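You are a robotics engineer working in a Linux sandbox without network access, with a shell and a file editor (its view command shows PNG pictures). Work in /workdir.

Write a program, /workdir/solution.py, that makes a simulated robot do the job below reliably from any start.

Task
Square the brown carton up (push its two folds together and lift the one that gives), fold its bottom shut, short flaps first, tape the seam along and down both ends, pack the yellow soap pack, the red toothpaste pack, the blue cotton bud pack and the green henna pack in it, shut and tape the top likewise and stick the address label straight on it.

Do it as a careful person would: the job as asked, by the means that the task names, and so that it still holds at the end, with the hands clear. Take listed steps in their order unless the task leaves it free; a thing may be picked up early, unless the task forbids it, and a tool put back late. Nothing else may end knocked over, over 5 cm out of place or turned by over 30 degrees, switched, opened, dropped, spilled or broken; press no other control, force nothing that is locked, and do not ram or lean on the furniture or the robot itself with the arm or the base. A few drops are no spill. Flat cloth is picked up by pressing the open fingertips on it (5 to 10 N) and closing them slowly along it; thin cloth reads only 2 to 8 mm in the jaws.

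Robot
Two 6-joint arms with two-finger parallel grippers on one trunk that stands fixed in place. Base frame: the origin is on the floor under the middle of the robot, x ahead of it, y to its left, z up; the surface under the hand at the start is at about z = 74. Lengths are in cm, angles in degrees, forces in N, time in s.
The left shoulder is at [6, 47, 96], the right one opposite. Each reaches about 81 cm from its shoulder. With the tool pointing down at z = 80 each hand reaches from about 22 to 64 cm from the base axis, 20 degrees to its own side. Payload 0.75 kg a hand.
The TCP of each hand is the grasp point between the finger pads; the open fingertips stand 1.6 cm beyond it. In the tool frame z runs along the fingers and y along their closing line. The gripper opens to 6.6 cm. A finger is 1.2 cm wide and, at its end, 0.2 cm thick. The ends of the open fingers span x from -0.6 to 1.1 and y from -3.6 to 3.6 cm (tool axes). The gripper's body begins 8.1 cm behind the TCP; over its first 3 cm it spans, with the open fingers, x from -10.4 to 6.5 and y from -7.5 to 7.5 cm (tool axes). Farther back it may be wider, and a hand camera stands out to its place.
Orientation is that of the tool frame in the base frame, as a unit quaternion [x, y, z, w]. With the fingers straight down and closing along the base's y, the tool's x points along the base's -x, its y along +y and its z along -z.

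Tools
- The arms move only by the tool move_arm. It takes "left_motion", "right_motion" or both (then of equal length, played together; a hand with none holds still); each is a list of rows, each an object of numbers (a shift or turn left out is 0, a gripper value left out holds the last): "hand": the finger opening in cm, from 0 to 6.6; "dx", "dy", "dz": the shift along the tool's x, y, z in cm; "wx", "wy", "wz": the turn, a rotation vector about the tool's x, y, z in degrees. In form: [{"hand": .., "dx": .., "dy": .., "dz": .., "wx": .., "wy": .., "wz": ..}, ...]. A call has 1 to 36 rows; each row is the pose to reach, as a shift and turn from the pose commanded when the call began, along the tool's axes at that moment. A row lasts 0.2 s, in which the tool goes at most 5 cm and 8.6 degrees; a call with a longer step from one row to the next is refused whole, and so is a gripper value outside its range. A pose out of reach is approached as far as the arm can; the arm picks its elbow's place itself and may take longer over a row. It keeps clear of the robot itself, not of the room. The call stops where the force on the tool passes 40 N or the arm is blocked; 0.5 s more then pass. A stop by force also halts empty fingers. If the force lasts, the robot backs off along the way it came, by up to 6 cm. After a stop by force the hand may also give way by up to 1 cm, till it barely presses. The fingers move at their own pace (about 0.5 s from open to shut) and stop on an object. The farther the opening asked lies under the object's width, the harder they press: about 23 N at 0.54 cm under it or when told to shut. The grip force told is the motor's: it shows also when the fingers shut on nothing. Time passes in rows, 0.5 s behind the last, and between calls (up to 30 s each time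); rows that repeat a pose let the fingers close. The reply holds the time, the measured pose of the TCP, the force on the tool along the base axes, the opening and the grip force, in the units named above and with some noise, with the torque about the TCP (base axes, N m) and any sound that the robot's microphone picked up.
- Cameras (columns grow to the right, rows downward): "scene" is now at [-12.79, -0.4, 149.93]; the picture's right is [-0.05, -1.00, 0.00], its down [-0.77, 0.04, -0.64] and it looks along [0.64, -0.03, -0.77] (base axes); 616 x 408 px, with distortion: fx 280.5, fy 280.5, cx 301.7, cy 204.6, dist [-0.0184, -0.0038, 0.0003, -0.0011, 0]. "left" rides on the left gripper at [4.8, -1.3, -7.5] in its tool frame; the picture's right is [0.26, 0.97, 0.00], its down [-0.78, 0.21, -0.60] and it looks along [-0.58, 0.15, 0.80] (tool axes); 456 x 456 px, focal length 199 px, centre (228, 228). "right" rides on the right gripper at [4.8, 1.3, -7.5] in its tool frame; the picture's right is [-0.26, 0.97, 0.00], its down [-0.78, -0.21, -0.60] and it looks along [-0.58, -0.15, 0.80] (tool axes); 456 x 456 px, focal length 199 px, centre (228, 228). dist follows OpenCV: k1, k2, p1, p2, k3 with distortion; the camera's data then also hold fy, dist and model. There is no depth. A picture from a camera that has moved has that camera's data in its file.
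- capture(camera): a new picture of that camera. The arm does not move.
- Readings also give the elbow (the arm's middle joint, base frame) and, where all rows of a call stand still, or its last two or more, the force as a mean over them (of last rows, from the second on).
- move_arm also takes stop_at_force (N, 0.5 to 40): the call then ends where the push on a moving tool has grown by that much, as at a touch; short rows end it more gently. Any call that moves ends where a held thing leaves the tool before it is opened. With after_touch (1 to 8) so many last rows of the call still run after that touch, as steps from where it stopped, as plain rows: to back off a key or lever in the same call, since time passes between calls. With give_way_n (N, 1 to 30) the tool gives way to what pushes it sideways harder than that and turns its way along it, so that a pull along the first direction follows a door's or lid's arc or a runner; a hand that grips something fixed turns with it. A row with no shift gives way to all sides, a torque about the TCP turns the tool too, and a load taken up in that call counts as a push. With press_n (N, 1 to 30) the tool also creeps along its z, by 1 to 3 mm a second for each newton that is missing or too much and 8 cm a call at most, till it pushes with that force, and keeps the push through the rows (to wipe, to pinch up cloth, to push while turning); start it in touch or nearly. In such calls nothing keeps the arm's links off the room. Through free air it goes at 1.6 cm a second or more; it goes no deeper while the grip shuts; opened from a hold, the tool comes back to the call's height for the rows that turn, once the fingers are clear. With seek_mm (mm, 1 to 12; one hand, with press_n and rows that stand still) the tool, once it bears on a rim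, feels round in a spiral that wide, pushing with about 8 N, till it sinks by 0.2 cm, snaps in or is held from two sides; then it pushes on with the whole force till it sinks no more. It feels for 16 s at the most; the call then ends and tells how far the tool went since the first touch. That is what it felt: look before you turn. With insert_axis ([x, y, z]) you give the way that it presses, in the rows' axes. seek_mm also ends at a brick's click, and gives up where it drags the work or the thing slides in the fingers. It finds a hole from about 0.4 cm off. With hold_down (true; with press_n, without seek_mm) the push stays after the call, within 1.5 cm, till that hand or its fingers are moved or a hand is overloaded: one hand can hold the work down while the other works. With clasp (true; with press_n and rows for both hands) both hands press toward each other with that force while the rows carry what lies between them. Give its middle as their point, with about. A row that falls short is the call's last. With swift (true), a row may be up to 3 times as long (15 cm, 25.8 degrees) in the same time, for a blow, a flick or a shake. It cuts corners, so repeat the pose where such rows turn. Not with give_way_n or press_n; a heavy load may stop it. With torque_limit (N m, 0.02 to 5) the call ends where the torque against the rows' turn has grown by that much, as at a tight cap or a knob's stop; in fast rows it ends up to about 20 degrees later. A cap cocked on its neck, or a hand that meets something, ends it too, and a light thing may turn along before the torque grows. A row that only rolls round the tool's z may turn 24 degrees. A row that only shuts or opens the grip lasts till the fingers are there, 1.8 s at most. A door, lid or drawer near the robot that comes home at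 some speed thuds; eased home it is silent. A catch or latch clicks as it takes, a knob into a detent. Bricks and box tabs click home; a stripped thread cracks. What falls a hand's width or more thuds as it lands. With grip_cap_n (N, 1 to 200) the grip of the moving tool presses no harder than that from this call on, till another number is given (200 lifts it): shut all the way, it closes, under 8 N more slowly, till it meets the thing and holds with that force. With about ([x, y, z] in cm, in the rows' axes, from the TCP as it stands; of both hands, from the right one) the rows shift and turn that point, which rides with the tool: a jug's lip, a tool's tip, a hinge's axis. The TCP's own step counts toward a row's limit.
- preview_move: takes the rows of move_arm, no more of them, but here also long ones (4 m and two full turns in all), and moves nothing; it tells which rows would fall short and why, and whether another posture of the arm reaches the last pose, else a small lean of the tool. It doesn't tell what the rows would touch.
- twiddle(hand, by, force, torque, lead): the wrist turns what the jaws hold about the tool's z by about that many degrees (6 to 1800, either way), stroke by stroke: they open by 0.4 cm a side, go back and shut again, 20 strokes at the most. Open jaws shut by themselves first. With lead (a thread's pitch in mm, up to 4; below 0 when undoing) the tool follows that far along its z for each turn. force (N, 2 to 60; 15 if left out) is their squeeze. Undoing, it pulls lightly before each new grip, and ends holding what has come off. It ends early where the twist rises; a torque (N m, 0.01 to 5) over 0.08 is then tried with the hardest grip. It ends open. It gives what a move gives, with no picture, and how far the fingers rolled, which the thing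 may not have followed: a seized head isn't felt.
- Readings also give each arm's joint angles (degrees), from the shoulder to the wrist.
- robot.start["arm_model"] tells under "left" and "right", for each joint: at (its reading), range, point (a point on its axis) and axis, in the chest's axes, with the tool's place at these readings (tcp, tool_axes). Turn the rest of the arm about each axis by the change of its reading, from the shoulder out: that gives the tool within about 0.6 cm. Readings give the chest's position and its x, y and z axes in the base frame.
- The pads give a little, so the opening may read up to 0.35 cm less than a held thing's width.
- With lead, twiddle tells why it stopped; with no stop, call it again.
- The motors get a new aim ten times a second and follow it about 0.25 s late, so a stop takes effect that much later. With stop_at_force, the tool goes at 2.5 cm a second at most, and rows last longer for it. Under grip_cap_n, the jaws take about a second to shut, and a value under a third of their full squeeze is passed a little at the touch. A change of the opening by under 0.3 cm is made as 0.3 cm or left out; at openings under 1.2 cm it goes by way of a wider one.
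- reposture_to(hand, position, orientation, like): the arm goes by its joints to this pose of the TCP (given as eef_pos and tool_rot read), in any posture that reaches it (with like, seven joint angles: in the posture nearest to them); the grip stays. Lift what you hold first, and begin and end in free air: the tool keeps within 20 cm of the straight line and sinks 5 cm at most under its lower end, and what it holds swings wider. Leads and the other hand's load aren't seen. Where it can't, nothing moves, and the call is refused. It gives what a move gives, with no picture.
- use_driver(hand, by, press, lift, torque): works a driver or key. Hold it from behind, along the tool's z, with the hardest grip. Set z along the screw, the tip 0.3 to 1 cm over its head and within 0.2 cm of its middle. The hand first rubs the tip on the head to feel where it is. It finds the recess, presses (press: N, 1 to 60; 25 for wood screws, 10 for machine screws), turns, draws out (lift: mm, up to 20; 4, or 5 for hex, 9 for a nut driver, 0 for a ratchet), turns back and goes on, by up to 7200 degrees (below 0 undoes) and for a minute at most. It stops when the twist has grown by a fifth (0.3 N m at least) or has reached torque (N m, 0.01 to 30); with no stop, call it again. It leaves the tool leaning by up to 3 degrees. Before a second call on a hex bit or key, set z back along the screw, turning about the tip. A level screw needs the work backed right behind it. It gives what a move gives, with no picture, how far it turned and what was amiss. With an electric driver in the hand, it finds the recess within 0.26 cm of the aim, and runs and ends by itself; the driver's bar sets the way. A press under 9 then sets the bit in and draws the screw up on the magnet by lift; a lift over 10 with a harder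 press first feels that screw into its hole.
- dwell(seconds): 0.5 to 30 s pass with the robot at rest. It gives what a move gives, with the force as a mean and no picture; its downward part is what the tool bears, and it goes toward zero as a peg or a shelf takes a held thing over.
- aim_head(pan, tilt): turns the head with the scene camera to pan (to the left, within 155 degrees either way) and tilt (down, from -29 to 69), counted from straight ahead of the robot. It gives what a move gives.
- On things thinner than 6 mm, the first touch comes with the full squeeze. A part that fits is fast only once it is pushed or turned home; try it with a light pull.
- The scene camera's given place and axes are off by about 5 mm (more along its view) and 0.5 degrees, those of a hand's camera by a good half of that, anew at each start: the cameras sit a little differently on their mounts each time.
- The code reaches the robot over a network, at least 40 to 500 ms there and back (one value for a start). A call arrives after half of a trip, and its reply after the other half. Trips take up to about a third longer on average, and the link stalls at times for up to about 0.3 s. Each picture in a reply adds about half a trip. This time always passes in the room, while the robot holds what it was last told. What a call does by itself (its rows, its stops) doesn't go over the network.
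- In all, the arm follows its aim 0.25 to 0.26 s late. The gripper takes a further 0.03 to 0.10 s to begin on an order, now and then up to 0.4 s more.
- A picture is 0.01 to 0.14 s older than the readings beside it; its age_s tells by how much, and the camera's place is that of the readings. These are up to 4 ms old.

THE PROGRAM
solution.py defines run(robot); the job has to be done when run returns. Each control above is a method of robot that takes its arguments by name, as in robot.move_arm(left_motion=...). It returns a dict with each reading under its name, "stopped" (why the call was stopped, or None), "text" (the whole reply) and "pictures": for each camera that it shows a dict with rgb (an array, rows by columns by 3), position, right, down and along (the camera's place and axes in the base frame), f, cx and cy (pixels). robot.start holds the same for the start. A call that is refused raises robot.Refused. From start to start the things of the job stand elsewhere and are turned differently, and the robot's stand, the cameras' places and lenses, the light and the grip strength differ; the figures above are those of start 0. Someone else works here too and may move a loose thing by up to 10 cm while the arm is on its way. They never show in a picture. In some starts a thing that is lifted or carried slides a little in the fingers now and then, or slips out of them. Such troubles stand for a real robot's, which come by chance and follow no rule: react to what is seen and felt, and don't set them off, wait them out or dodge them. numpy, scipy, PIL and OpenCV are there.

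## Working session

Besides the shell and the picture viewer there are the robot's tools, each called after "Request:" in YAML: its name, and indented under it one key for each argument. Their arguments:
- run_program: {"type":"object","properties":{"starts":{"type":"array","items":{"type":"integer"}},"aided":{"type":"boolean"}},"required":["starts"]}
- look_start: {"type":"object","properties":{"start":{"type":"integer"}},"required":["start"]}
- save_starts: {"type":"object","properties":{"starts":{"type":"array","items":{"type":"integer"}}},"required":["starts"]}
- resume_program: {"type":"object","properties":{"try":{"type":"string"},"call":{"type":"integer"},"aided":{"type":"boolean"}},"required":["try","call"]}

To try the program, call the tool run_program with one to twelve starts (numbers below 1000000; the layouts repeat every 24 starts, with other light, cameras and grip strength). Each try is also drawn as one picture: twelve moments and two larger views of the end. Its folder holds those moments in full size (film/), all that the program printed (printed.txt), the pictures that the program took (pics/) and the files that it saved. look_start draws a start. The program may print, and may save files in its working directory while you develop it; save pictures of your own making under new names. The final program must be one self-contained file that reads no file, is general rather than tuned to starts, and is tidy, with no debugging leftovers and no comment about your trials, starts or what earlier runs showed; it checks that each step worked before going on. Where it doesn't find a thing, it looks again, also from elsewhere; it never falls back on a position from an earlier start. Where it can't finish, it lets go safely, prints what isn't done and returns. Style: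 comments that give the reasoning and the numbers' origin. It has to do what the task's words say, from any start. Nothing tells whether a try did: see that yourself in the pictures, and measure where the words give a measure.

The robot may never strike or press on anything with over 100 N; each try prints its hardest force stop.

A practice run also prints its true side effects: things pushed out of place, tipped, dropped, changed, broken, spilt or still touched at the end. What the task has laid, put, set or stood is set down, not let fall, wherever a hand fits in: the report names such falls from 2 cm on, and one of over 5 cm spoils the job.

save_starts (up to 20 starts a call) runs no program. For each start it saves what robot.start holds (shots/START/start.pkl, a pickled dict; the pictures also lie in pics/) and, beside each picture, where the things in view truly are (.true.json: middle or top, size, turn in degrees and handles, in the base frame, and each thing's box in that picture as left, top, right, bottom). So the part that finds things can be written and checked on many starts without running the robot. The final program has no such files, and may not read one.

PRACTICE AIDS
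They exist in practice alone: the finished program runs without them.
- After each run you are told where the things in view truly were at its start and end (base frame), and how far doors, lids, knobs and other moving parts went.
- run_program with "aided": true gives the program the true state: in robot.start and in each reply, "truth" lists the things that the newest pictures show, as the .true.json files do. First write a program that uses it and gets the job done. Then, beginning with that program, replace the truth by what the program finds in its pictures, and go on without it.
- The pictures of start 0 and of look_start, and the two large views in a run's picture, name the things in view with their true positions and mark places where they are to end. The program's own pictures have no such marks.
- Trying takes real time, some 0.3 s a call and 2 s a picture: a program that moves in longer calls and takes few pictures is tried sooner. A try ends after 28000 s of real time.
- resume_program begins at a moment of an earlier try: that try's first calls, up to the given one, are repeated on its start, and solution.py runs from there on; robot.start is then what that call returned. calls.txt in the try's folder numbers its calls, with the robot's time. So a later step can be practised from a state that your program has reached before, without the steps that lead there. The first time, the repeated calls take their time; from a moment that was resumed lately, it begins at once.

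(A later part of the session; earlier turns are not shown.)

```bash
cd /workdir && cat src/model.py && sed -n 1,400p src/job.py
```

```text
# ---------------------------------------------------------------- the carton

TABLE = 74.0
CARD = 0.35                          # the card's thickness; the creases lie on its inner face
LENGTH, WIDTH = 22.0, 15.0           # inside
RIM_LONG, RIM_SHORT = 4.8, 4.42      # from the walls' middle to the creases of the long and short flaps
FLAP = 7.5
LYING, INVERTED, UPRIGHT = "lying", "bottom up", "upright"


class Carton:
    """Where the carton is and how it is folded. u runs along its long walls, n to the left of that.
    corner: the angle between its walls. flaps: the upper near, far, left and right flap, in degrees
    inward from straight up. Lying, x and y are the middle of the wall on the table."""

    def __init__(self, stance, x, y, yaw, corner=90.0, flaps=(0, 0, 0, 0)):
        self.stance, self.x, self.y, self.yaw, self.corner, self.flaps = stance, x, y, yaw, corner, tuple(flaps)
        self.u, self.n = heading(yaw), heading(yaw + 90)
        if stance == LYING:
            self.rise = self.u * cos(corner) + UP * sin(corner)
            self.centre = vec(x, y, TABLE + CARD) + WIDTH / 2 * self.rise
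        else:
            self.centre = vec(x, y, TABLE + RIM_LONG + (FLAP if stance == INVERTED else 0.25))
        self.top = self.centre + (RIM_LONG + CARD) * UP

    def but(self, **changes):
        fields = dict(stance=self.stance, x=self.x, y=self.y, yaw=self.yaw, corner=self.corner, flaps=self.flaps)
        return Carton(**{**fields, **changes})

    def between(self, other, k):
        return self.but(**{f: getattr(self, f) + k * (getattr(other, f) - getattr(self, f)) for f in ("x", "y", "yaw")})

    def near(self, other, cm, degrees):
        return math.hypot(self.x - other.x, self.y - other.y) < cm and abs(self.yaw - other.yaw) < degrees

    def on_flap(self, which, angle, radius):
        """A point on the outer face of an upper flap at that angle, and the face's normal."""
        inward = (self.u, -self.u, -self.n, self.n)[which]
        half, rim = (LENGTH / 2, RIM_SHORT) if which in (NEAR, FAR) else (WIDTH / 2, RIM_LONG)
        normal = UP * sin(angle) - inward * cos(angle)
        along = UP * cos(angle) + inward * sin(angle)
        return self.centre - half * inward + rim * UP + radius * along + CARD * normal, normal

    def panels(self):
        """The middle plane of each wall and its upper and lower flap, as rows of (corner, edge, edge)."""
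        if self.stance == LYING:
            across, up = self.rise, -self.n
            outward = (self.rise @ self.u * UP - self.rise[2] * self.u, UP)
        else:
            across, up = heading(self.yaw + self.corner), UP
            outward = (heading(self.yaw + self.corner + 90), self.n)
        lower = 90 if self.stance == UPRIGHT else 0
        walls = ((-LENGTH / 2 * self.u, across, WIDTH, outward[0], RIM_SHORT),
                 (LENGTH / 2 * self.u, across, WIDTH, -outward[0], RIM_SHORT),
                 (WIDTH / 2 * across, self.u, LENGTH, outward[1], RIM_LONG),
                 (-WIDTH / 2 * across, self.u, LENGTH, -outward[1], RIM_LONG))
        rows = []
        for (middle, run, span, out, rim), upper in zip(walls, self.flaps):
            middle = self.centre + middle
            # The walls reach 0.1 cm past the creases, and the slots take 0.37 cm off each side of a flap.
            rows.append((middle - (span / 2 + 0.1) * run - rim * up + CARD / 2 * out, (span + 0.2) * run, 2 * rim * up))
            for way, angle in ((up, upper), (-up, lower)):
                corner = middle - (span / 2 - 0.37) * run + rim * way + CARD / 2 * (out * cos(angle) + way * sin(angle))
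                rows.append((corner, (span - 0.74) * run, FLAP * (way * cos(angle) - out * sin(angle))))
        return np.array(rows)

    def corners(self):
        panels = self.panels()
        return panels[:, None, 0] + np.array([(0, 0), (1, 0), (1, 1), (0, 1)]) @ panels[:, 1:]


NEAR, FAR, LEFT, RIGHT = range(4)


# ---------------------------------------------------------------- the other things

BOARD = TABLE + 0.8                  # the packs and the tape gun lie on boards
# Length, width, height and colour.
PACKS = {"soap": (8.5, 5.2, 3.2, "yellow"), "toothpaste": (13.5, 3.8, 3.2, "red"),
         "cotton buds": (8.0, 5.0, 3.6, "blue"), "henna": (10.0, 5.0, 3.4, "green")}
LABEL, FEEDER = (11.4, 7.6), 82.3    # the label's size, and its height on the feeder


def block(centre, *size):
    return np.add(centre, np.array([(a, b, c) for a in (-0.5, 0.5) for b in (-0.5, 0.5) for c in (-0.5, 0.5)]) * size)


def drum(x, y, radius, *heights):
    return np.array([(x + radius * cos(a), y + radius * sin(a), z) for z in heights for a in range(0, 360, 10)])


# The tape gun's frame, as it lies: x from the handle to the nose, y toward the roll, z up.
GUN_HALF = 2.9
ROLL, HUB = drum(3.52, 0.98, 5.27, -2.4, 2.4), drum(3.52, 0.98, 3.7, 2.4)
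HANDLE = np.vstack([block((-8.6, -1.56, 0), *size) for size in ((13.4, 1.5, 1.9), (12.7, 2.2, 1.9), (12.7, 1.5, 2.6))])
ROLLER = vec(13.85, -4.75, 0)


# ---------------------------------------------------------------- the job

TIP = vec(0.25, 0, 1.6)              # the middle of the fingers' ends, in the tool frame
NO_FORCE = vec(0, 0, 0)
STIFFNESS = vec(50, 260, 230, 60, 150, 10)      # of the joints in N m/rad, from their lag under known loads
PARK = {side: (vec(40, 46 * SIDE[side], 104), aim(0, 65)) for side in SIDE}    # clear of the scene camera's view
GUN_GRIP = vec(-4.3, -1.56, -0.3)    # leaves 0.7 cm between the fingertips and the roll
NEAREST = 35.2                       # nearer than this, the camera under the hand on the gun meets the robot's platform
END = LENGTH / 2 + CARD + 1.5        # from the carton's middle to the roller's on an end wall
# For the left hand: the fingers' azimuth, dip and roll, and the camera's distance. They turn all joints widely.
VIEWPOINTS = ((-90, 40, 135, 28), (-70, 25, 180, 28), (-110, 55, 0, 28), (-45, 70, 45, 28), (-45, 70, -90, 22))
OWN_FLAP = {"left": LEFT, "right": RIGHT}


def crease_torque(angle, rest):
    """N cm that bend a long flap from its rest to that angle: friction, then a spring that yields after 27 degrees."""
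    return 6 + 1.2 * min(angle - rest, 0.28 * angle + 19.4)


def together(steps):
    """A list of {side: pose} as {side: list of poses}."""
    return {side: [step[side] for step in steps] for side in steps[0]}


def within_reach(side, points, R, axis, most=45, spare=3.0):
    """R turned about the axis by the least angle that brings all fingertip points well within reach."""
    def to_spare(deg):
        Q = turn(axis, deg) @ R
        return min(arm_postures(side, p - Q @ TIP, Q)[1] for p in points)
    angles = sorted(range(-most, most + 1), key=abs)
    return turn(axis, next((a for a in angles if to_spare(a) >= spare), None) or
                (0 if to_spare(0) >= spare else max(angles, key=to_spare))) @ R


def upturned_heading(yaw, poses):
    """With the hand upside down and pointing straight away from its shoulder, the right wrist is at its stop.
    Gives the heading nearest to yaw, and right of it, at which poses(heading) leave the wrist 8 degrees."""
    return next((h for h in yaw - np.arange(20)
                 if all(-167 < arm_postures("right", *pose[:2])[0][0][3] < 0 for pose in poses(h))), yaw - 20)


def pencil_grip(centre, yaw):
    """The right hand's pose on the handle of a lying gun, and its heading: the nearest to the gun's that it can take."""
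    grip = centre + turn(UP, yaw) @ GUN_GRIP
    toward = upturned_heading(yaw, lambda h: [(grip, aim(h, 48, 180))])
    return grip, aim(toward, 48, 180), toward


def gun_axes(along, pitch):
    """The gun's axes when it is drawn toward that azimuth, its handle raised by pitch ahead of the roller."""
    d = heading(along)
    x, y = -cos(pitch) * d - sin(pitch) * UP, -sin(pitch) * d + cos(pitch) * UP
    return np.column_stack([x, y, np.cross(x, y)])


class Job:
    def __init__(self, robot):
        self.robot = robot
        self.arms = Arms(robot)
        self.eyes = Eyes(self.arms)
        self.box = self.gun_home = self.pack_home = None
        self.turned = None                  # how the carton would stand if a turn under way came to its end

    # ------------------------------------------------------------ moving

    def touch(self, side, point, R, force=NO_FORCE, grip=None, at=TIP):
        """The command that puts a point of the hand there and lets it push with that force. The force
        readings are mostly friction, but the joints are springs, so a force is a known lead of the command."""
        q = posture(side, point - R @ at, R, near=self.arms.joints(side), margin=-10)
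        J = jacobian(side, q)
        torque = (J[:3].T @ force + J[3:].T @ np.cross(R @ at, force)) / 100
        return (*arm_chain(side, q + np.degrees(torque / STIFFNESS))[:2], grip)

    def where(self, side, at=TIP):
        p, R = self.arms.pose(side)
        return p + R @ at

    def go(self, **how):
        why = self.arms.go(**how)
        if why:
            raise Trouble(why)

    def travel(self, **how):
        why = self.arms.travel(**how)
        if why:
            raise Trouble(why)

    def shifted(self, side, by, grip=None):
        return self.arms.cmd[side][0] + by, self.arms.cmd[side][1], grip

    def off(self, side, *moves, grip=None):
        """Waypoints that ease a pressing hand back to where it is, and move it on from there."""
        p, R = self.arms.pose(side)
        return [(p + by, R, grip) for by in (0, *moves)]

    def settle(self, side, within=0.15):
        """Brings a free hand the last millimetres to where it is meant to be."""
        for _ in range(2):
            if np.linalg.norm(self.arms.pose(side)[0] - self.arms.cmd[side][0]) > within:
                self.arms.trim(side)
                self.go(step=1, **{side: self.arms.cmd[side]})

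    def jaws(self, side, opening, rows=3):
        self.go(step=1, hold=rows - 1, **{side: (*self.arms.cmd[side], opening)})

    def park(self, *sides):
        self.travel(**{side: PARK[side] for side in sides or SIDE})

    def look(self, expected=None, *loose):
        """Finds the carton, as expected or as it was before. loose: the flaps that may have moved."""
        expected = expected or self.box
        others = [box for box in (self.box, self.turned) if box and box.stance != expected.stance]
        self.box, self.turned = self.eyes.carton(expected, loose, *others), None
        return self.box

    def point_camera(self, side, point, toward, dip, roll, distance):
        """Turns a hand's camera on a point. The angles are those of the left hand, and mirrored for the right."""
        R = aim(SIDE[side] * toward, dip, SIDE[side] * roll)
        origin, axes = self.eyes.mount[side]
        # The point goes a little above the picture's middle, since the fingers hide its lower half.
        self.travel(**{side: (point - R @ (origin + distance * axes @ unit([0, -0.15, 1])), R, 6.6)})
        self.arms.wait(0.5)

    def find(self, side, what, finder):
        """Looks for a thing with the scene camera and, if need be, from above with the hand on that side."""
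        found = finder("scene")
        for ahead, aside in ((6, 42), (12, 32)):
            if not found:
                # Aimed at the table's front, the picture's free half shows all that lies behind.
                self.point_camera(side, vec(self.eyes.edge + ahead, aside * SIDE[side], TABLE), -40, 58, 180, 36)
                found = finder(side)
                self.park(side)
                found = found or finder("scene")
        if not found:
            raise Trouble(f"the {what} is not to be seen")
        return found

    def approach(self, side, what, finder, hand):
        """Brings a hand over a thing, guided by its own camera, and gives the thing's place.
        hand(place, height) is the hand's pose that high over it."""
        for _ in range(4):
            place = self.find(side, what, finder)
            self.travel(**{side: hand(place, 11)})
            place = finder(side, place)
            if place:
                self.go(**{side: [hand(place, 11), hand(place, 4)]})
                place = finder(side, place)
            if place:
                self.go(step=1.5, **{side: hand(place, 3)})
                self.settle(side)
                return place
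            self.go(**{side: self.shifted(side, 6 * UP)})
            self.park(side)
        raise Trouble(f"the {what} is not to be found from close by")

    def confirm(self):
        """Someone may have moved the carton while the hands were on their way."""
        if not self.eyes.still_there(self.box):
            raise Trouble("the carton has been moved")

    def attempts(self, what, done, step, tries=3):
        """Repeats step(number of the attempt) until the picture after it shows it done."""
        for attempt in range(tries):
            if done():
                return
            try:
                step(attempt)
            except Trouble as trouble:
                print(f"{what}: {trouble}")
                self.withdraw()
                self.look(self.box, *(() if self.box.stance == LYING else range(4)))
        if not done():
            raise Trouble(f"{what} did not work")

    def withdraw(self):
        for _ in range(3):
            try:
                return self.clear_hands()
            except Trouble as trouble:
                print(f"withdrawing: {trouble}")
        raise Trouble("the hands can't get clear")

    def clear_hands(self):
        """Lets go of the carton, puts back what a hand holds, and parks the hands."""
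        gun = self.arms.loaded and not self.pack_home and self.arms.opening("right") > 1.5
        pack = self.pack_home and self.arms.opening("left") > 2.5
        self.arms.loaded = bool(gun or pack)
        if gun:
            # The left hand keeps its hold on the carton until the tape has parted.
            at = self.where("right", self.roller) - self.box.top
            out = math.copysign(2.5, at @ self.box.u) * self.box.u * (at[2] < 1)
            self.arms.go(step=1, right=self.off("right", out, out + max(9 - at[2], 0) * UP))
        # Both hands ease off together, or the other would shoot the carton away.
        self.arms.go(step=0.7, **{side: self.arms.pose(side) for side in SIDE})
        if pack:
            self.put_pack_back()
        for side in ["left"] if gun else SIDE:
            p, R = self.arms.pose(side)
            if p[2] < 101:
                self.arms.go(step=1, hold=2, **{side: (p, R, 3 if 0.3 < self.arms.opening(side) < 3 else None)})
                back = p - 4 * R[:, 2] + 2 * UP
                self.arms.go(**{side: [(back, R), (vec(back[0], back[1] + 4 * SIDE[side], max(back[2], 101)), R)]})
            self.arms.travel(**{side: PARK[side]})
        if gun:
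            self.put_gun_back()
        self.pack_home = None

    # ------------------------------------------------------------ the steps

    def calibrate(self):
        """Each hand's camera looks at the flat carton from five sides."""
        box = self.box = self.eyes.flat_carton()
        shots = [self.eyes.shot("scene")]
        for side in SIDE:
            for viewpoint in VIEWPOINTS:
                with suppress(OutOfReach):
                    self.point_camera(side, box.corners().mean((0, 1)), *viewpoint)
                    shots.append(self.eyes.shot(side))
            self.park(side)
        self.confirm()
        # Shadows and the fingers spoil about a sixth of the outline.
        if self.eyes.calibrate(shots, box) < 0.65:
            raise Trouble("the cameras don't agree on where the carton is")

    def survey(self):
        # The head is turned a little for each new try, and then stays as it is.
        for pan, tilt in ((0, 48), (8, 52), (-8, 44)):
            try:
                self.arms.call(self.robot.aim_head, pan=pan, tilt=tilt)
                self.park()
                self.calibrate()
                edge = self.eyes.table_edge()
                break
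            except Trouble as trouble:
                print(f"finding the carton: {trouble}")
        else:
            raise Trouble("the carton can't be found")
        packs = [self.find("left", name, partial(self.eyes.pack, name)) for name in PACKS]
        packs_side = min((centre + block(0, *size) @ turn(UP, yaw).T)[:, 1].min() for centre, yaw, size in packs)
        # The hands press on the carton 7.5 cm from its middle, and that point must lie over the table.
        # Nearer than 39 cm, the hand cameras would meet the robot's own platform.
        x = max(39.0, edge + 7.5)
        far = x - 39
        # The left hand needs 7.5 cm between its fold and the packs; the gun's board leaves no more on the right.
        self.flat_place = Carton(LYING, max(34.0, edge + 7), min(packs_side - 18.5, 6), -90, corner=2)
        self.stand_place = Carton(INVERTED, x, -5, -90)
        # The gun reaches both end walls only with the carton to the right, its far end turned right too.
        self.tape_place = dict(x=x, y=-11 - 0.2 * far, yaw=-32 - 0.8 * far)
        # The left hand reaches down into the carton only if it stands near the middle.
        self.pack_place = dict(x=x, y=-2.5 + 0.75 * far, yaw=-20)
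        # The right wrist bends far enough to lay the label only if the seam points straight ahead.
        self.label_place = dict(x=42.5, y=-8, yaw=0)
        self.box = self.eyes.flat_carton()

    def square_up(self):
        def step(attempt):
            if self.box.corner > 12:
                return self.overbend()
            if not self.box.near(self.flat_place, 1, 4):
                self.slide_flat()
            if self.box.corner <= 12 and self.box.near(self.flat_place, 1.5, 6):
                self.lift_fold(attempt)
        self.attempts("squaring the carton up", lambda: self.box.corner > 83, step, tries=9)

    def slide_flat(self):
        """Draws the flat carton to where the hands have room beside both its folds."""
        def hands(box, height, force, lead=NO_FORCE):
            middle = vec(box.x, box.y, TABLE) + WIDTH / 2 * box.u
            poses = {}
            for side, s in SIDE.items():
                point = middle - s * 12 * box.u + (1.1 - 0.05 * s + height) * UP
                R = aim(box.yaw + 90 - 90 * s, dips[side])
                poses[side] = self.touch(side, point, R, lead - force * UP, 5)
            return poses
        dips = {}
        for side, s in SIDE.items():
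            point = vec(self.box.x, self.box.y, TABLE + 6) + (WIDTH / 2 - s * 12) * self.box.u
            R = within_reach(side, [point], aim(self.box.yaw + 90 - 90 * s, 80), self.box.n, most=30)
            dips[side] = math.degrees(math.atan2(-R[2, 2], s * R[:, 2] @ self.box.u))
        start, goal = self.box, self.flat_place
        self.travel(**hands(start, 5, 0))
        self.confirm()
        self.go(step=0.7, **hands(start, 0, 4))
        # The drag on the table is about 1.5 N for each hand.
        lead = 1.5 * unit(level(goal.centre - start.centre))
        self.go(step=1, swing=3, **together([hands(start.between(goal, k), 0, 4, lead) for k in (0.5, 1)]))
        self.go(step=1.5, **{side: self.off(side, 9 * UP) for side in SIDE})
        self.park()
        self.look(goal)

    def lift_fold(self, attempt):
        """Pushes the two folds together and lifts the right one. The carton opens only if the push goes through
        its creases, to about 2 mm. The left jaws are ajar so that, with one fingertip on the table, the other
        is at that height. The right crease is 0.9 cm up, and the right hand is set to it by its readings."""
        box = self.box
        u = box.u
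        left = lambda point, force=NO_FORCE: self.touch("left", point, aim(box.yaw, 63, -90), force, 0.5)
        right = lambda point, force=NO_FORCE, dip=64: self.touch("right", point, aim(box.yaw + 180, dip, 90), force, 0)
        # The left fingers come down 0.8 cm clear of their fold, on its near part, where the arms are stiffer.
        stop = vec(box.x, box.y, TABLE + 0.2) - (LENGTH / 2 + 1.25) * u - 2.5 * box.n
        span, height = LENGTH + WIDTH + 0.7, TABLE + (0.8, 0.92, 0.7)[attempt % 3]
        facing = lambda gap: level(stop + (span + gap) * u) + height * UP
        self.travel(left=left(stop + 5 * UP), right=right(facing(1.7) + 5 * UP))
        self.confirm()
        self.go(step=0.7, left=left(stop + 0.5 * UP), right=right(facing(1.7) + 0.3 * UP))
        self.settle("left")
        self.go(step=0.3, left=left(stop, -6 * UP), right=right(facing(1.4)))
        stop, error = self.where("left"), 0
        for gap in (1.2, 1, 0.8, 0.4, 0.1):
            error += 0.8 * (self.where("right")[2] - height)
            self.go(step=0.3, right=right(facing(gap) - error * UP))
        fold, harder = facing(0) - error * UP, min(1.1 + 0.1 * attempt, 1.45)
        self.go(step=0.5, left=left(stop, 11 * harder * u - 6 * UP), right=right(fold, -11 * harder * u))
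        stop, fold = self.where("left"), self.where("right")
        # The push that the creases need falls fast as the carton opens.
        for angle, push, dip in ((6, 11, 64), (10, 10, 65), (16, 7, 67), (25, 4, 70), (40, 3, 70), (60, 2, 70), (74, 2, 70)):
            point = (fold + WIDTH * ((cos(angle) - 1) * u + (sin(angle) - sin(2)) * UP)
                     - 1.5 * np.clip((angle - 25) / 35, 0, 1) * UP)
            self.go(step=1, swing=5, left=left(stop, harder * push * u - 4 * UP),
                    right=right(point, -harder * push * u + (3 if angle < 45 else 1) * UP, dip))
            # By now the folds should have come 1.8 cm nearer to each other.
            if angle == 40 and math.dist(self.where("left"), self.where("right")) > math.dist(stop, fold) - 0.7:
                self.go(step=1, right=[right(fold + 5 * UP, -4 * u), right(fold, -4 * u)])
                raise Trouble("the carton came up flat")
        self.arms.wait(2)
        self.go(step=1, left=self.off("left"), right=self.shifted("right", 9 * u))
        self.go(step=2, left=self.off("left", -2 * u + 3 * UP, -4 * u + 14 * UP),
                right=[self.shifted("right", 2 * u + UP), self.shifted("right", 3 * u + 8 * UP)])
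        self.park()
        self.look(box.but(corner=27))

    def overbend(self):
        """The creases spring back by about 44 degrees, so the carton is bent on to their stop at 135.
        The raised fold rides between the open right fingers, and the left ones keep the carton from sliding."""
        box = self.box
        u = box.u
        foot = vec(box.x, box.y, TABLE + CARD) - LENGTH / 2 * u
        room = np.clip(foot[1] - 1.5, 0, 11)

        def fold(angle, shift):
            return (foot + (LENGTH + shift) * u + WIDTH * (cos(angle) * u + sin(angle) * UP)
                    + CARD * (UP + math.tan(math.radians(min(angle, 100) / 2)) * u))

        def stop(shift, dip, gap=0.0, height=0.7, force=0):
            return self.touch("left", foot + (shift - 0.6 - gap) * u + height * UP, aim(box.yaw, dip, -90), force * u, 0)

        def groove(angle, shift, dip, push, press):
            """With the jaws 4 cm open, the fold touches the upper finger and the wall the lower one's end.
            push turns the wall; press runs along it, and gives the carton its grip on the table."""
            wall, slope = cos(angle) * u + sin(angle) * UP, max(angle, dip)
            point = (fold(angle, shift) - 4 * cos(dip) / sin(slope) * (cos(slope) * u + sin(slope) * UP)
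                     + 2 * cos(dip) * UP - (2 * sin(dip) + 0.5) * u)
            force = push * (cos(angle) * UP - sin(angle) * u) + (angle < 70) * UP - press * (wall if angle < 125 else UP)
            return self.touch("right", point, aim(box.yaw + 180, dip, 90), force, 4)

        R = aim(box.yaw + 180, 55, 90)
        dip = np.interp(box.corner, (45, 90), (61, 45))
        beside = lambda depth: self.touch("right", fold(box.corner, 0) + depth * R[:, 2], R, grip=6)
        self.travel(then=dict(left=[stop(0, dip), stop(room, 52), stop(room, 45)]), left=stop(0, dip, 2, 12), right=beside(-8))
        self.confirm()
        self.go(step=1.5, left=[stop(0, dip, 1.2, 0.8), stop(0, dip)], right=[beside(-2), beside(2.5)])
        # The creases take about 5 N. The left hand stays until the wall leans on it, for the table's friction
        # holds the carton only from about 95 degrees on.
        for angle, share, left_dip, push, press in ((box.corner + 6, 0, dip, 2, 0), (45, 0.2, 61, 3, 0), (60, 0.5, 60, 4, 1),
                                                    (75, 0.8, 54, 4.5, 3), (90, 1, 45, 5, 8), (102, 1, 44, 5, 13)):
            if angle >= box.corner + 6:
                self.go(step=1, swing=5, left=stop(share * room, left_dip, force=push), right=groove(angle, share * room, 55, push, press))
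        self.arms.wait(2)
        before = self.where("right")
        self.go(step=1, left=self.off("left", -2 * u + UP, -3 * u + 4.5 * UP, -12 * u + 16 * UP))
        if np.linalg.norm(self.where("right") - before) > 1.2:
            raise Trouble("the carton slid away")
        for angle, dip, push, press in ((110, 55, 4, 11), (122, 60, 3, 6), (139, 70, 2, 2), (115, 60, 1, 0), (90, 55, 0, 0)):
            self.go(step=1, swing=5, hold=25 * (angle > 135), right=groove(angle, room, dip, push, press))
        self.go(step=1.5, right=self.shifted("right", 8 * u + 6 * UP))
        self.park()
        self.look(box.but(x=box.x + room * u[0], y=box.y + room * u[1], corner=91))

    def stand_up(self):
        """Clasps the end walls and turns the carton bottom up: the two left fingers turn it, and it pivots
        on the closed right ones."""
        def step(attempt):
            start, goal = self.box, self.stand_place.but(corner=self.box.corner)

            def hands(k, force, gap=0.0, lift=0.0):
                yaw = start.yaw + k * (goal.yaw - start.yaw)
                u = heading(yaw)
                v, n = (turn(u, -90 * k) @ w for w in (heading(yaw + 90), UP))
                c = start.centre + k * (goal.centre - start.centre)
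                c[2] = TABLE + (WIDTH / 2 + CARD) * cos(90 * k) + (RIM_LONG + FLAP) * sin(90 * k) + lift
                turning = np.column_stack([v, n, u]) @ turn([0, 1, 0], 20 * k)
                return dict(left=self.touch("left", c - (11.8 + gap) * u + 2 * n, turning, force * u, 6.6),
                            right=self.touch("right", c + (11.8 + gap) * u + 2 * n, aim(yaw + 180, 30), -force * u, 0))
            # The clasp creeps about 2 cm under the carton's weight, hence the 4 cm of lift.
            way = together([hands(k, 8, lift=4) for k in np.linspace(0, 1, 10)])
            self.travel(then=way, **hands(0, 0, 3, 9))
            self.confirm()
            self.go(**hands(0, 0, 2.2))
```

```bash
cd /workdir && sed -n 401,700p src/job.py
```

```text
            self.go(step=1, **hands(0, 8))
            self.turned = goal
            self.go(step=1.5, swing=5, **way)
            self.go(step=0.7, **hands(1, 8))
            self.go(step=1, **hands(1, 0, 3))
            self.go(**hands(1, 0, 8, 10))
            self.park()
            self.look(goal)
        self.attempts("standing the carton up", lambda: self.box.stance == INVERTED, step)

    def straddle(self, box, side, out, height, grip, lean=0):
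        """A hand pointing down over an end wall, one finger inside it and one outside. It stands left of
        the middle, so that its camera fits between the long flaps, and leans toward its own shoulder."""
        R = turn(box.u, -SIDE[side] * lean) @ frame_zy(-UP, -box.u)
        point = box.centre - SIDE[side] * (11.2 + out) * box.u + (RIM_SHORT + height) * UP + 2.4 * box.n
        return self.touch(side, point, R, grip=grip)

    # Out from the wall and up from its rim: the inner finger sweeps the flap in and then down.
    SWEEP = ((5.5, 5), (2, 4.6), (0, 3), (-0.3, 0.5), (0, -2.2))

    def fold_bottom_short_flaps(self):
        """Pinches each short flap flat against its wall, and slides the carton to the taping place in that
        grip. The flaps then spring back to under level; any higher, the long ones would jam on their edges."""
        def step(attempt):
            start, goal = self.box, self.box.but(**self.tape_place)
            hands = lambda k, *how: {side: self.straddle(start.between(goal, k), side, *how) for side in SIDE}
            way = together([hands(k, 0, -2.2, 0.6) for k in np.linspace(0, 1, 8)])
            self.travel(then=way, **hands(0, 7, 9, 6.6))
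            self.confirm()
            self.go(step=1, **together([hands(0, out, height, 6.6) for out, height in self.SWEEP]))
            self.go(hold=2, **hands(0, 0, -2.2, 0.6))
            self.go(step=1, swing=4, hold=10, **way)
            self.go(step=1.5, **together([hands(1, 0, -2.2, grip) for grip in (2, 4, 6)] + [hands(1, 0, 2.5, 6, 10)]))
            self.go(**hands(1, 1, 12, 6, 32))
            self.park()
            self.look(goal.but(flaps=(106, 106, 0, 0)), NEAR, FAR)
        self.attempts("folding the short flaps", lambda: min(self.box.flaps[:2]) > 80, step)

    def shift_to(self, place):
        """Slides the carton to that place, clasped by its long walls. The right hand is open, and its two
        fingers set the carton's direction."""
        def step(attempt):
            start, goal = self.box, self.box.but(**place)
            overhang = FLAP * sin(max(0, -min(start.flaps[2:])))
            # Low, to pass under flaps that are spread; else steep, so that the hand camera clears the gun.
            height, dips = (1.3, (28, 38)) if overhang > 2 else (0 if start.stance == INVERTED else 2.3, (40, 30, 58))

            def hands(k, force, gap=0.0, lift=0.0):
                box = start.between(goal, k)
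                middle, out = box.centre + (height + lift) * UP, (8.25 + gap) * box.n
                return dict(left=self.touch("left", middle + out, aim(box.yaw - 60, min(dip, 33)), -force * box.n, 0),
                            right=self.touch("right", middle - out, aim(box.yaw + 90, dip), force * box.n, 6.6))
            for dip in (*dips, dips[0]):
                way = together([hands(k, 8) for k in np.linspace(0, 1, 7)])
                if ease("right", way["right"] + [hands(k, 0, 3.5, 8)["right"] for k in (1, 0)]) > 10:
                    break
            self.travel(then=way, **hands(0, 0, 3.5 + overhang, 11 + 4 * (start.stance == INVERTED)))
            self.confirm()
            self.go(**together([hands(0, 0, 3 + overhang), hands(0, 0, 2.5)]))
            self.go(step=1, **hands(0, 8))
            self.go(step=1.5, swing=4, **way)
            self.go(step=1, **hands(1, 0, 3))
            self.go(**together([hands(1, 0, 3 + overhang, 1), hands(1, 0, 3.5 + overhang, 12)]))
            self.park()
            self.look(goal)
        self.attempts("moving the carton", lambda: self.box.near(self.box.but(**place), 2.5, 6), step)

    def on_long_flap(self, side, angle, push=1.0, gap=0.0):
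        """Closed fingers near the edge of the long flap on the hand's own side, with that share of the
        push that the crease needs."""
        box = self.box
        rest = box.flaps[OWN_FLAP[side]]
        angle = max(angle, rest)
        point, normal = box.on_flap(OWN_FLAP[side], angle, 5.8)
        if box.stance == UPRIGHT and side == "right":
            # In line with where the left hand holds the carton, or it would swing round that point.
            point = point - 4 * box.u
        R = aim(box.yaw - 90 * SIDE[side] + (25 if side == "left" else 5), np.interp(angle, (-50, 0, 90), (20, 30, 42)))
        # A fingertip is 1.7 cm wide, so its corner touches first.
        return self.touch(side, point + (gap + 0.85 * abs(R[:, 0] @ normal)) * normal, R,
                          -push * crease_torque(angle, rest) / 5.8 * normal, 0)

    def fold_long_flaps(self, *sides):
        """Comes at the flaps from the side, under them if they are spread, and keeps them pressed flat.
        The carton slides more easily than a flap folds, so one alone needs the other hand pressing it down."""
        near = {side: self.on_long_flap(side, -90, 0, 1.2) for side in sides}
        back = lambda out, up: {side: (p + out * SIDE[side] * self.box.n + up * UP, R, 0) for side, (p, R, _) in near.items()}
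        first = min(self.box.flaps[OWN_FLAP[side]] for side in sides)
        way = together([{side: self.on_long_flap(side, angle, push) for side in sides}
                        for angle, push in ((first, 1), (-35, 1), (-18, 1), (0, 1), (15, 1), (30, 1), (50, 0.9), (70, 0.7), (90, 0.9))
                        if angle >= first])
        self.travel(then=way, **back(5, 10))
        if len(sides) == 2:
            self.confirm()
        self.go(**together([back(4, 0), near]))
        self.go(step=1, **way)

    def fold_top_short_flaps(self):
        """The packs leave room to overbend the far flap only. The left hand keeps the near one down
        on the packs, which also keeps the carton still, until a long flap lies over it."""
        box = self.box
        # The left hand is turned so that its body stays 3 cm clear of where the right flap's corner will pass.
        R = aim(box.yaw - 18, 45)

        def on_near_flap(angle, radius, force, gap=0.0):
            point, normal = box.on_flap(NEAR, angle, radius)
            return self.touch("left", point + 2.7 * box.n + (gap + 0.85 * abs(R[:, 0] @ normal)) * normal, R, -force * normal, 0)
        far_hand = lambda *how: self.straddle(box, "right", *how, lean=12)
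        self.travel(left=on_near_flap(0, 9, 0, 5), right=far_hand(6, 9, 6.6))
        self.confirm()
        self.go(left=on_near_flap(0, 5.5, 0, 2), right=far_hand(*self.SWEEP[0], 6.6))
        # The right hand only braces the carton until the left one bears on the packs.
        self.go(step=1, left=[on_near_flap(*how) for how in ((30, 5.5, 4), (60, 5.5, 4), (90, 5.2, 5), (106, 5, 22))],
                right=[far_hand(2.6, 4.6, 6.6), far_hand(2.6, 4.6, 6.6), far_hand(3.2, 4.8, 6.6)])
        self.go(step=1, right=[far_hand(out, height, 6.6) for out, height in self.SWEEP[1:]])
        self.jaws("right", 0.6)
        self.arms.wait(5)
        # Wall and flap together are 0.7 cm thick.
        pinched = self.arms.opening("right") < 1.3
        self.go(step=1.5, right=[far_hand(0, -2.2, grip) for grip in (2, 4, 6)] + [far_hand(0, 4, 6), far_hand(0, 10, 6)])
        if not pinched:
            raise Trouble("a pack is in the far flap's way")

    def shut(self):
        """Folds the long flaps over the short ones. They spring half open again, less so after 15 s flat."""
        def step(attempt):
            self.shift_to(self.tape_place)
            short_open = self.box.stance == UPRIGHT and min(self.box.flaps[:2]) < 78
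            if short_open:
                self.spread_long_flaps()
            box = self.box
            if short_open:
                self.fold_top_short_flaps()
                self.fold_long_flaps("right")
                self.go(step=1, right=self.on_long_flap("right", 90, 2.1))
                self.go(step=1.5, left=self.off("left", 2.5 * UP - 1.5 * box.u, 5 * UP - 6 * box.u, 14 * UP - 6 * box.u + 3 * box.n))
                self.fold_long_flaps("left")
            else:
                self.fold_long_flaps(*SIDE)
            self.arms.wait(12)
            self.box = box.but(flaps=(90, 90, 0, 0))
            self.go(step=1.5, **together([{side: self.on_long_flap(side, *how) for side in SIDE} for how in ((75, 0.3), (50, 0, 1.5))]))
            self.go(**{side: self.shifted(side, 5 * UP + 7 * s * box.n) for side, s in SIDE.items()})
            self.park()
            self.look(box.but(flaps=(95, 95, 54, 54)), LEFT, RIGHT)
        # From 35 degrees on, a flap's edge lies between the open fingers that are to press it down.
        self.attempts("folding the long flaps", lambda: min(self.box.flaps[2:]) > 35, step)

    def hold_flaps(self, press):
        """The left hand presses the flaps shut at the near end, one finger on each."""
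        box = self.box

        def hand(aside, lift, force, grip):
            return self.touch("left", box.top - 6.5 * box.u + aside * box.n + (0.6 + lift) * UP, aim(box.yaw, 45), -force * UP, grip)
        # It comes down over the middle of the gap between their edges.
        gap = FLAP / 2 * (sin(box.flaps[RIGHT]) - sin(box.flaps[LEFT]))
        self.travel(left=hand(gap, 9, 0, 6.6))
        self.confirm()
        self.go(step=1, left=[hand(gap, 4, 0, 6.6), hand(0, 2, 7, 5.5), hand(0, 0, press, 5)])
        self.box = box.but(flaps=(90,) * 4)

    # ------------------------------------------------------------ taping

    def lay_gun_ready(self):
        """A gun that has slipped or been moved may lie too near, or turned too far, for the hand upside down.
        It is then gripped from above, 3 cm farther from the roll, and slid to where it can be taken."""
        def hand(centre, yaw, height, grip):
            return centre + turn(UP, yaw) @ (GUN_GRIP - vec(3, 0, 0)) + height * UP, aim(yaw, 90), grip

        lying = self.find("right", "tape gun", self.eyes.gun)
        (x, y, z), yaw = self.gun_home or lying
        centre = vec(max(x, NEAREST - GUN_GRIP[0] + 1.2), y, z)
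        goal = centre, pencil_grip(centre, yaw)[2]
        if math.dist(lying[0], goal[0]) > 1.8 or abs(lying[1] - goal[1]) > 5:
            self.travel(right=hand(*lying, 12, 6.6))
            self.go(step=1.5, right=hand(*lying, 0, 6.6))
            self.jaws("right", 0, 4)
            self.go(step=0.7, swing=3, right=hand(*goal, 0, 0))
            self.jaws("right", 5)
            self.go(right=hand(*goal, 12, 5))
            self.park("right")

    def take_gun(self):
        """Takes the handle like a pencil, close to the roll. The gun then tips in the jaws until the
        handle's end rests against the hand, which makes the hold firm."""
        def hand(place, height):
            grip, R, _ = pencil_grip(*place)
            return grip + height * UP, R, 6

        for _ in range(3):
            self.lay_gun_ready()
            place = self.approach("right", "tape gun", self.eyes.gun, hand)
            self.gun_home = self.gun_home or place
            self.go(step=1, right=hand(place, 0))
            self.jaws("right", 0, 4)
            if 1.7 < self.arms.opening("right") < 2.5:
                self.arms.loaded = True
                self.gun_in_hand = aim(0, 38, 180).T
                self.roller = self.gun_in_hand @ (ROLLER - GUN_GRIP)
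                self.go(step=1.5, right=self.shifted("right", 4 * UP))
                self.travel(right=self.shifted("right", 11 * UP))
                return self.sight_gun()
            self.jaws("right", 6)
            self.go(right=hand(place, 12))
            self.park("right")
        raise Trouble("the tape gun can't be gripped")

    def sight_gun(self):
        seen = self.eyes.held_gun(self.roller, self.gun_in_hand)
        if not seen:
            raise Trouble("the tape gun is not in the hand")
        self.roller, self.gun_in_hand = seen

    def twist(self, force):
        """The gun twists about the hand's axis, so that the roller gives way by 0.37 cm for each newton."""
        way = unit(np.cross(UP, self.roller))
        return -0.37 * (force @ way) * way

    def with_gun(self, point, axes, force=NO_FORCE):
        R = axes @ self.gun_in_hand.T
        return self.touch("right", point, R, force, at=self.roller + self.twist(R.T @ force))

    def put_gun_back(self):
        def lying(yaw, height):
            p, R, _ = self.with_gun(centre + turn(UP, yaw) @ ROLLER + height * UP, turn(UP, yaw))
            return vec(max(p[0], NEAREST), p[1], p[2]), R

        def over_home(height):
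            return lying(upturned_heading(yaw, lambda h: [lying(h, 0), lying(h, 11)]), height)

        box, (centre, yaw) = self.box, self.gun_home
        if self.where("right", self.roller)[1] > centre[1] + 8:
            # By way of the carton's top: the gun swings low on the direct way, and the elbow swings wide on a nearer one.
            self.travel(right=self.with_gun(box.top + 15 * UP - 3 * box.n + 3 * box.u, gun_axes(box.yaw + 180, 70)))
        self.travel(right=over_home(13))
        self.sight_gun()
        self.go(step=1.5, right=[over_home(11), over_home(3)])
        self.arms.go(step=0.7, right=over_home(-0.3))
        self.arms.loaded = False
        self.gun_home = None
        self.jaws("right", 5)
        self.go(right=self.shifted("right", 11 * UP))
        self.park("right")

    def roller_at(self, along, height, pitch, force=NO_FORCE):
        """along: from the middle of the carton's top toward the robot."""
        box = self.box
        return self.with_gun(box.top - along * box.u + height * UP + self.aside * box.n, gun_axes(box.yaw + 180, pitch), force)

    def follow_gun(self, force):
        """The gun may pivot in the jaws, which takes the roller off the seam."""
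        roller, _ = self.eyes.held_gun(self.roller, self.gun_in_hand) or (self.roller, None)
        across = self.gun_in_hand[:, 2]
        self.roller = self.roller + ((roller - self.roller - self.twist(self.arms.cmd["right"][1].T @ force)) @ across) * across

    def tape_far_wall(self):
        """The gun leans over the roller, so that the plate behind it clears the rim. The tape takes only
        in line with the seam, and is then heard unrolling."""
        u, roller = self.box.u, self.roller_at
        self.go(step=1.5, right=[roller(-15.5, 2, 94), roller(-15.5, 0, 100)])
        self.sight_gun()
        self.arms.trim("right")
        push = 5
        for self.aside in (0, 1.4, -1.4, 0):
            self.go(step=1.5, right=roller(-14.8, -5.8, 111))
            self.arms.heard = ""
            # The roller must not sink while it is pressed on, for the tape parts where its way turns round.
            self.go(step=0.7, hold=6, right=roller(-END, -4, 111, -push * u))
            self.go(step=0.5, right=roller(-END, 0.5, 109, -push * u))
            # Where the wall really is: the arm and the gun share the give like two springs in a row.
            lead = END - (self.arms.cmd["right"][0] + self.arms.cmd["right"][1] @ self.roller - self.box.top) @ u
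            gone = END - (self.where("right", self.roller) - self.box.top) @ u
            slid = np.clip(gone - 0.31 * push * (lead - gone) / (lead - 0.31 * push), -2, 2)
            self.box = self.box.but(x=self.box.x - slid * u[0], y=self.box.y - slid * u[1])
            if "rip" in self.arms.heard:
                return
            self.go(step=1, right=roller(-14.8, -0.5, 109))
        raise Trouble("the tape does not stick to the far wall")

    def tape_near_wall(self):
        """Pressed on within 1 cm of the rim, the roller would catch there, so it starts lower."""
        u, roller, first = self.box.u, self.roller_at, self.aside
        self.go(step=0.5, right=[roller(11.5, 1.5, 31, -3 * UP - u), roller(13.6, 2.2, 28)])
        self.sight_gun()
        for self.aside in (first, first + 1.4, first - 1.4):
            self.go(step=0.7, right=[roller(13.6, 0.3, 26), roller(13.4, -1.5, 25)])
            self.arms.heard = ""
            self.go(step=0.5, right=[roller(END, -2.2, 25, 6 * u), roller(END, -5.8, 25, 6 * u)])
            if "rip" in self.arms.heard:
                return
            self.go(step=0.7, right=roller(13.8, -4, 25))
        raise Trouble("the tape does not stick to the near wall")

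    def lay_strip(self, press):
        """One strip: up the far wall, along the seam and down the near wall. The left hand holds the flaps
        shut at the near end and, once the tape has passed the middle, from the side. Its fingers slip on
        card, so the carton stays put only by its friction on the table: 0.35 of the hand's press."""
        u, n, roller = self.box.u, self.box.n, self.roller_at
        side_hold = lambda aside, lift, force: self.touch("left", self.box.top + 3 * u + aside * n + (0.5 + lift) * UP,
                                                          aim(self.box.yaw - 46, 40), -force * UP, 0)
```

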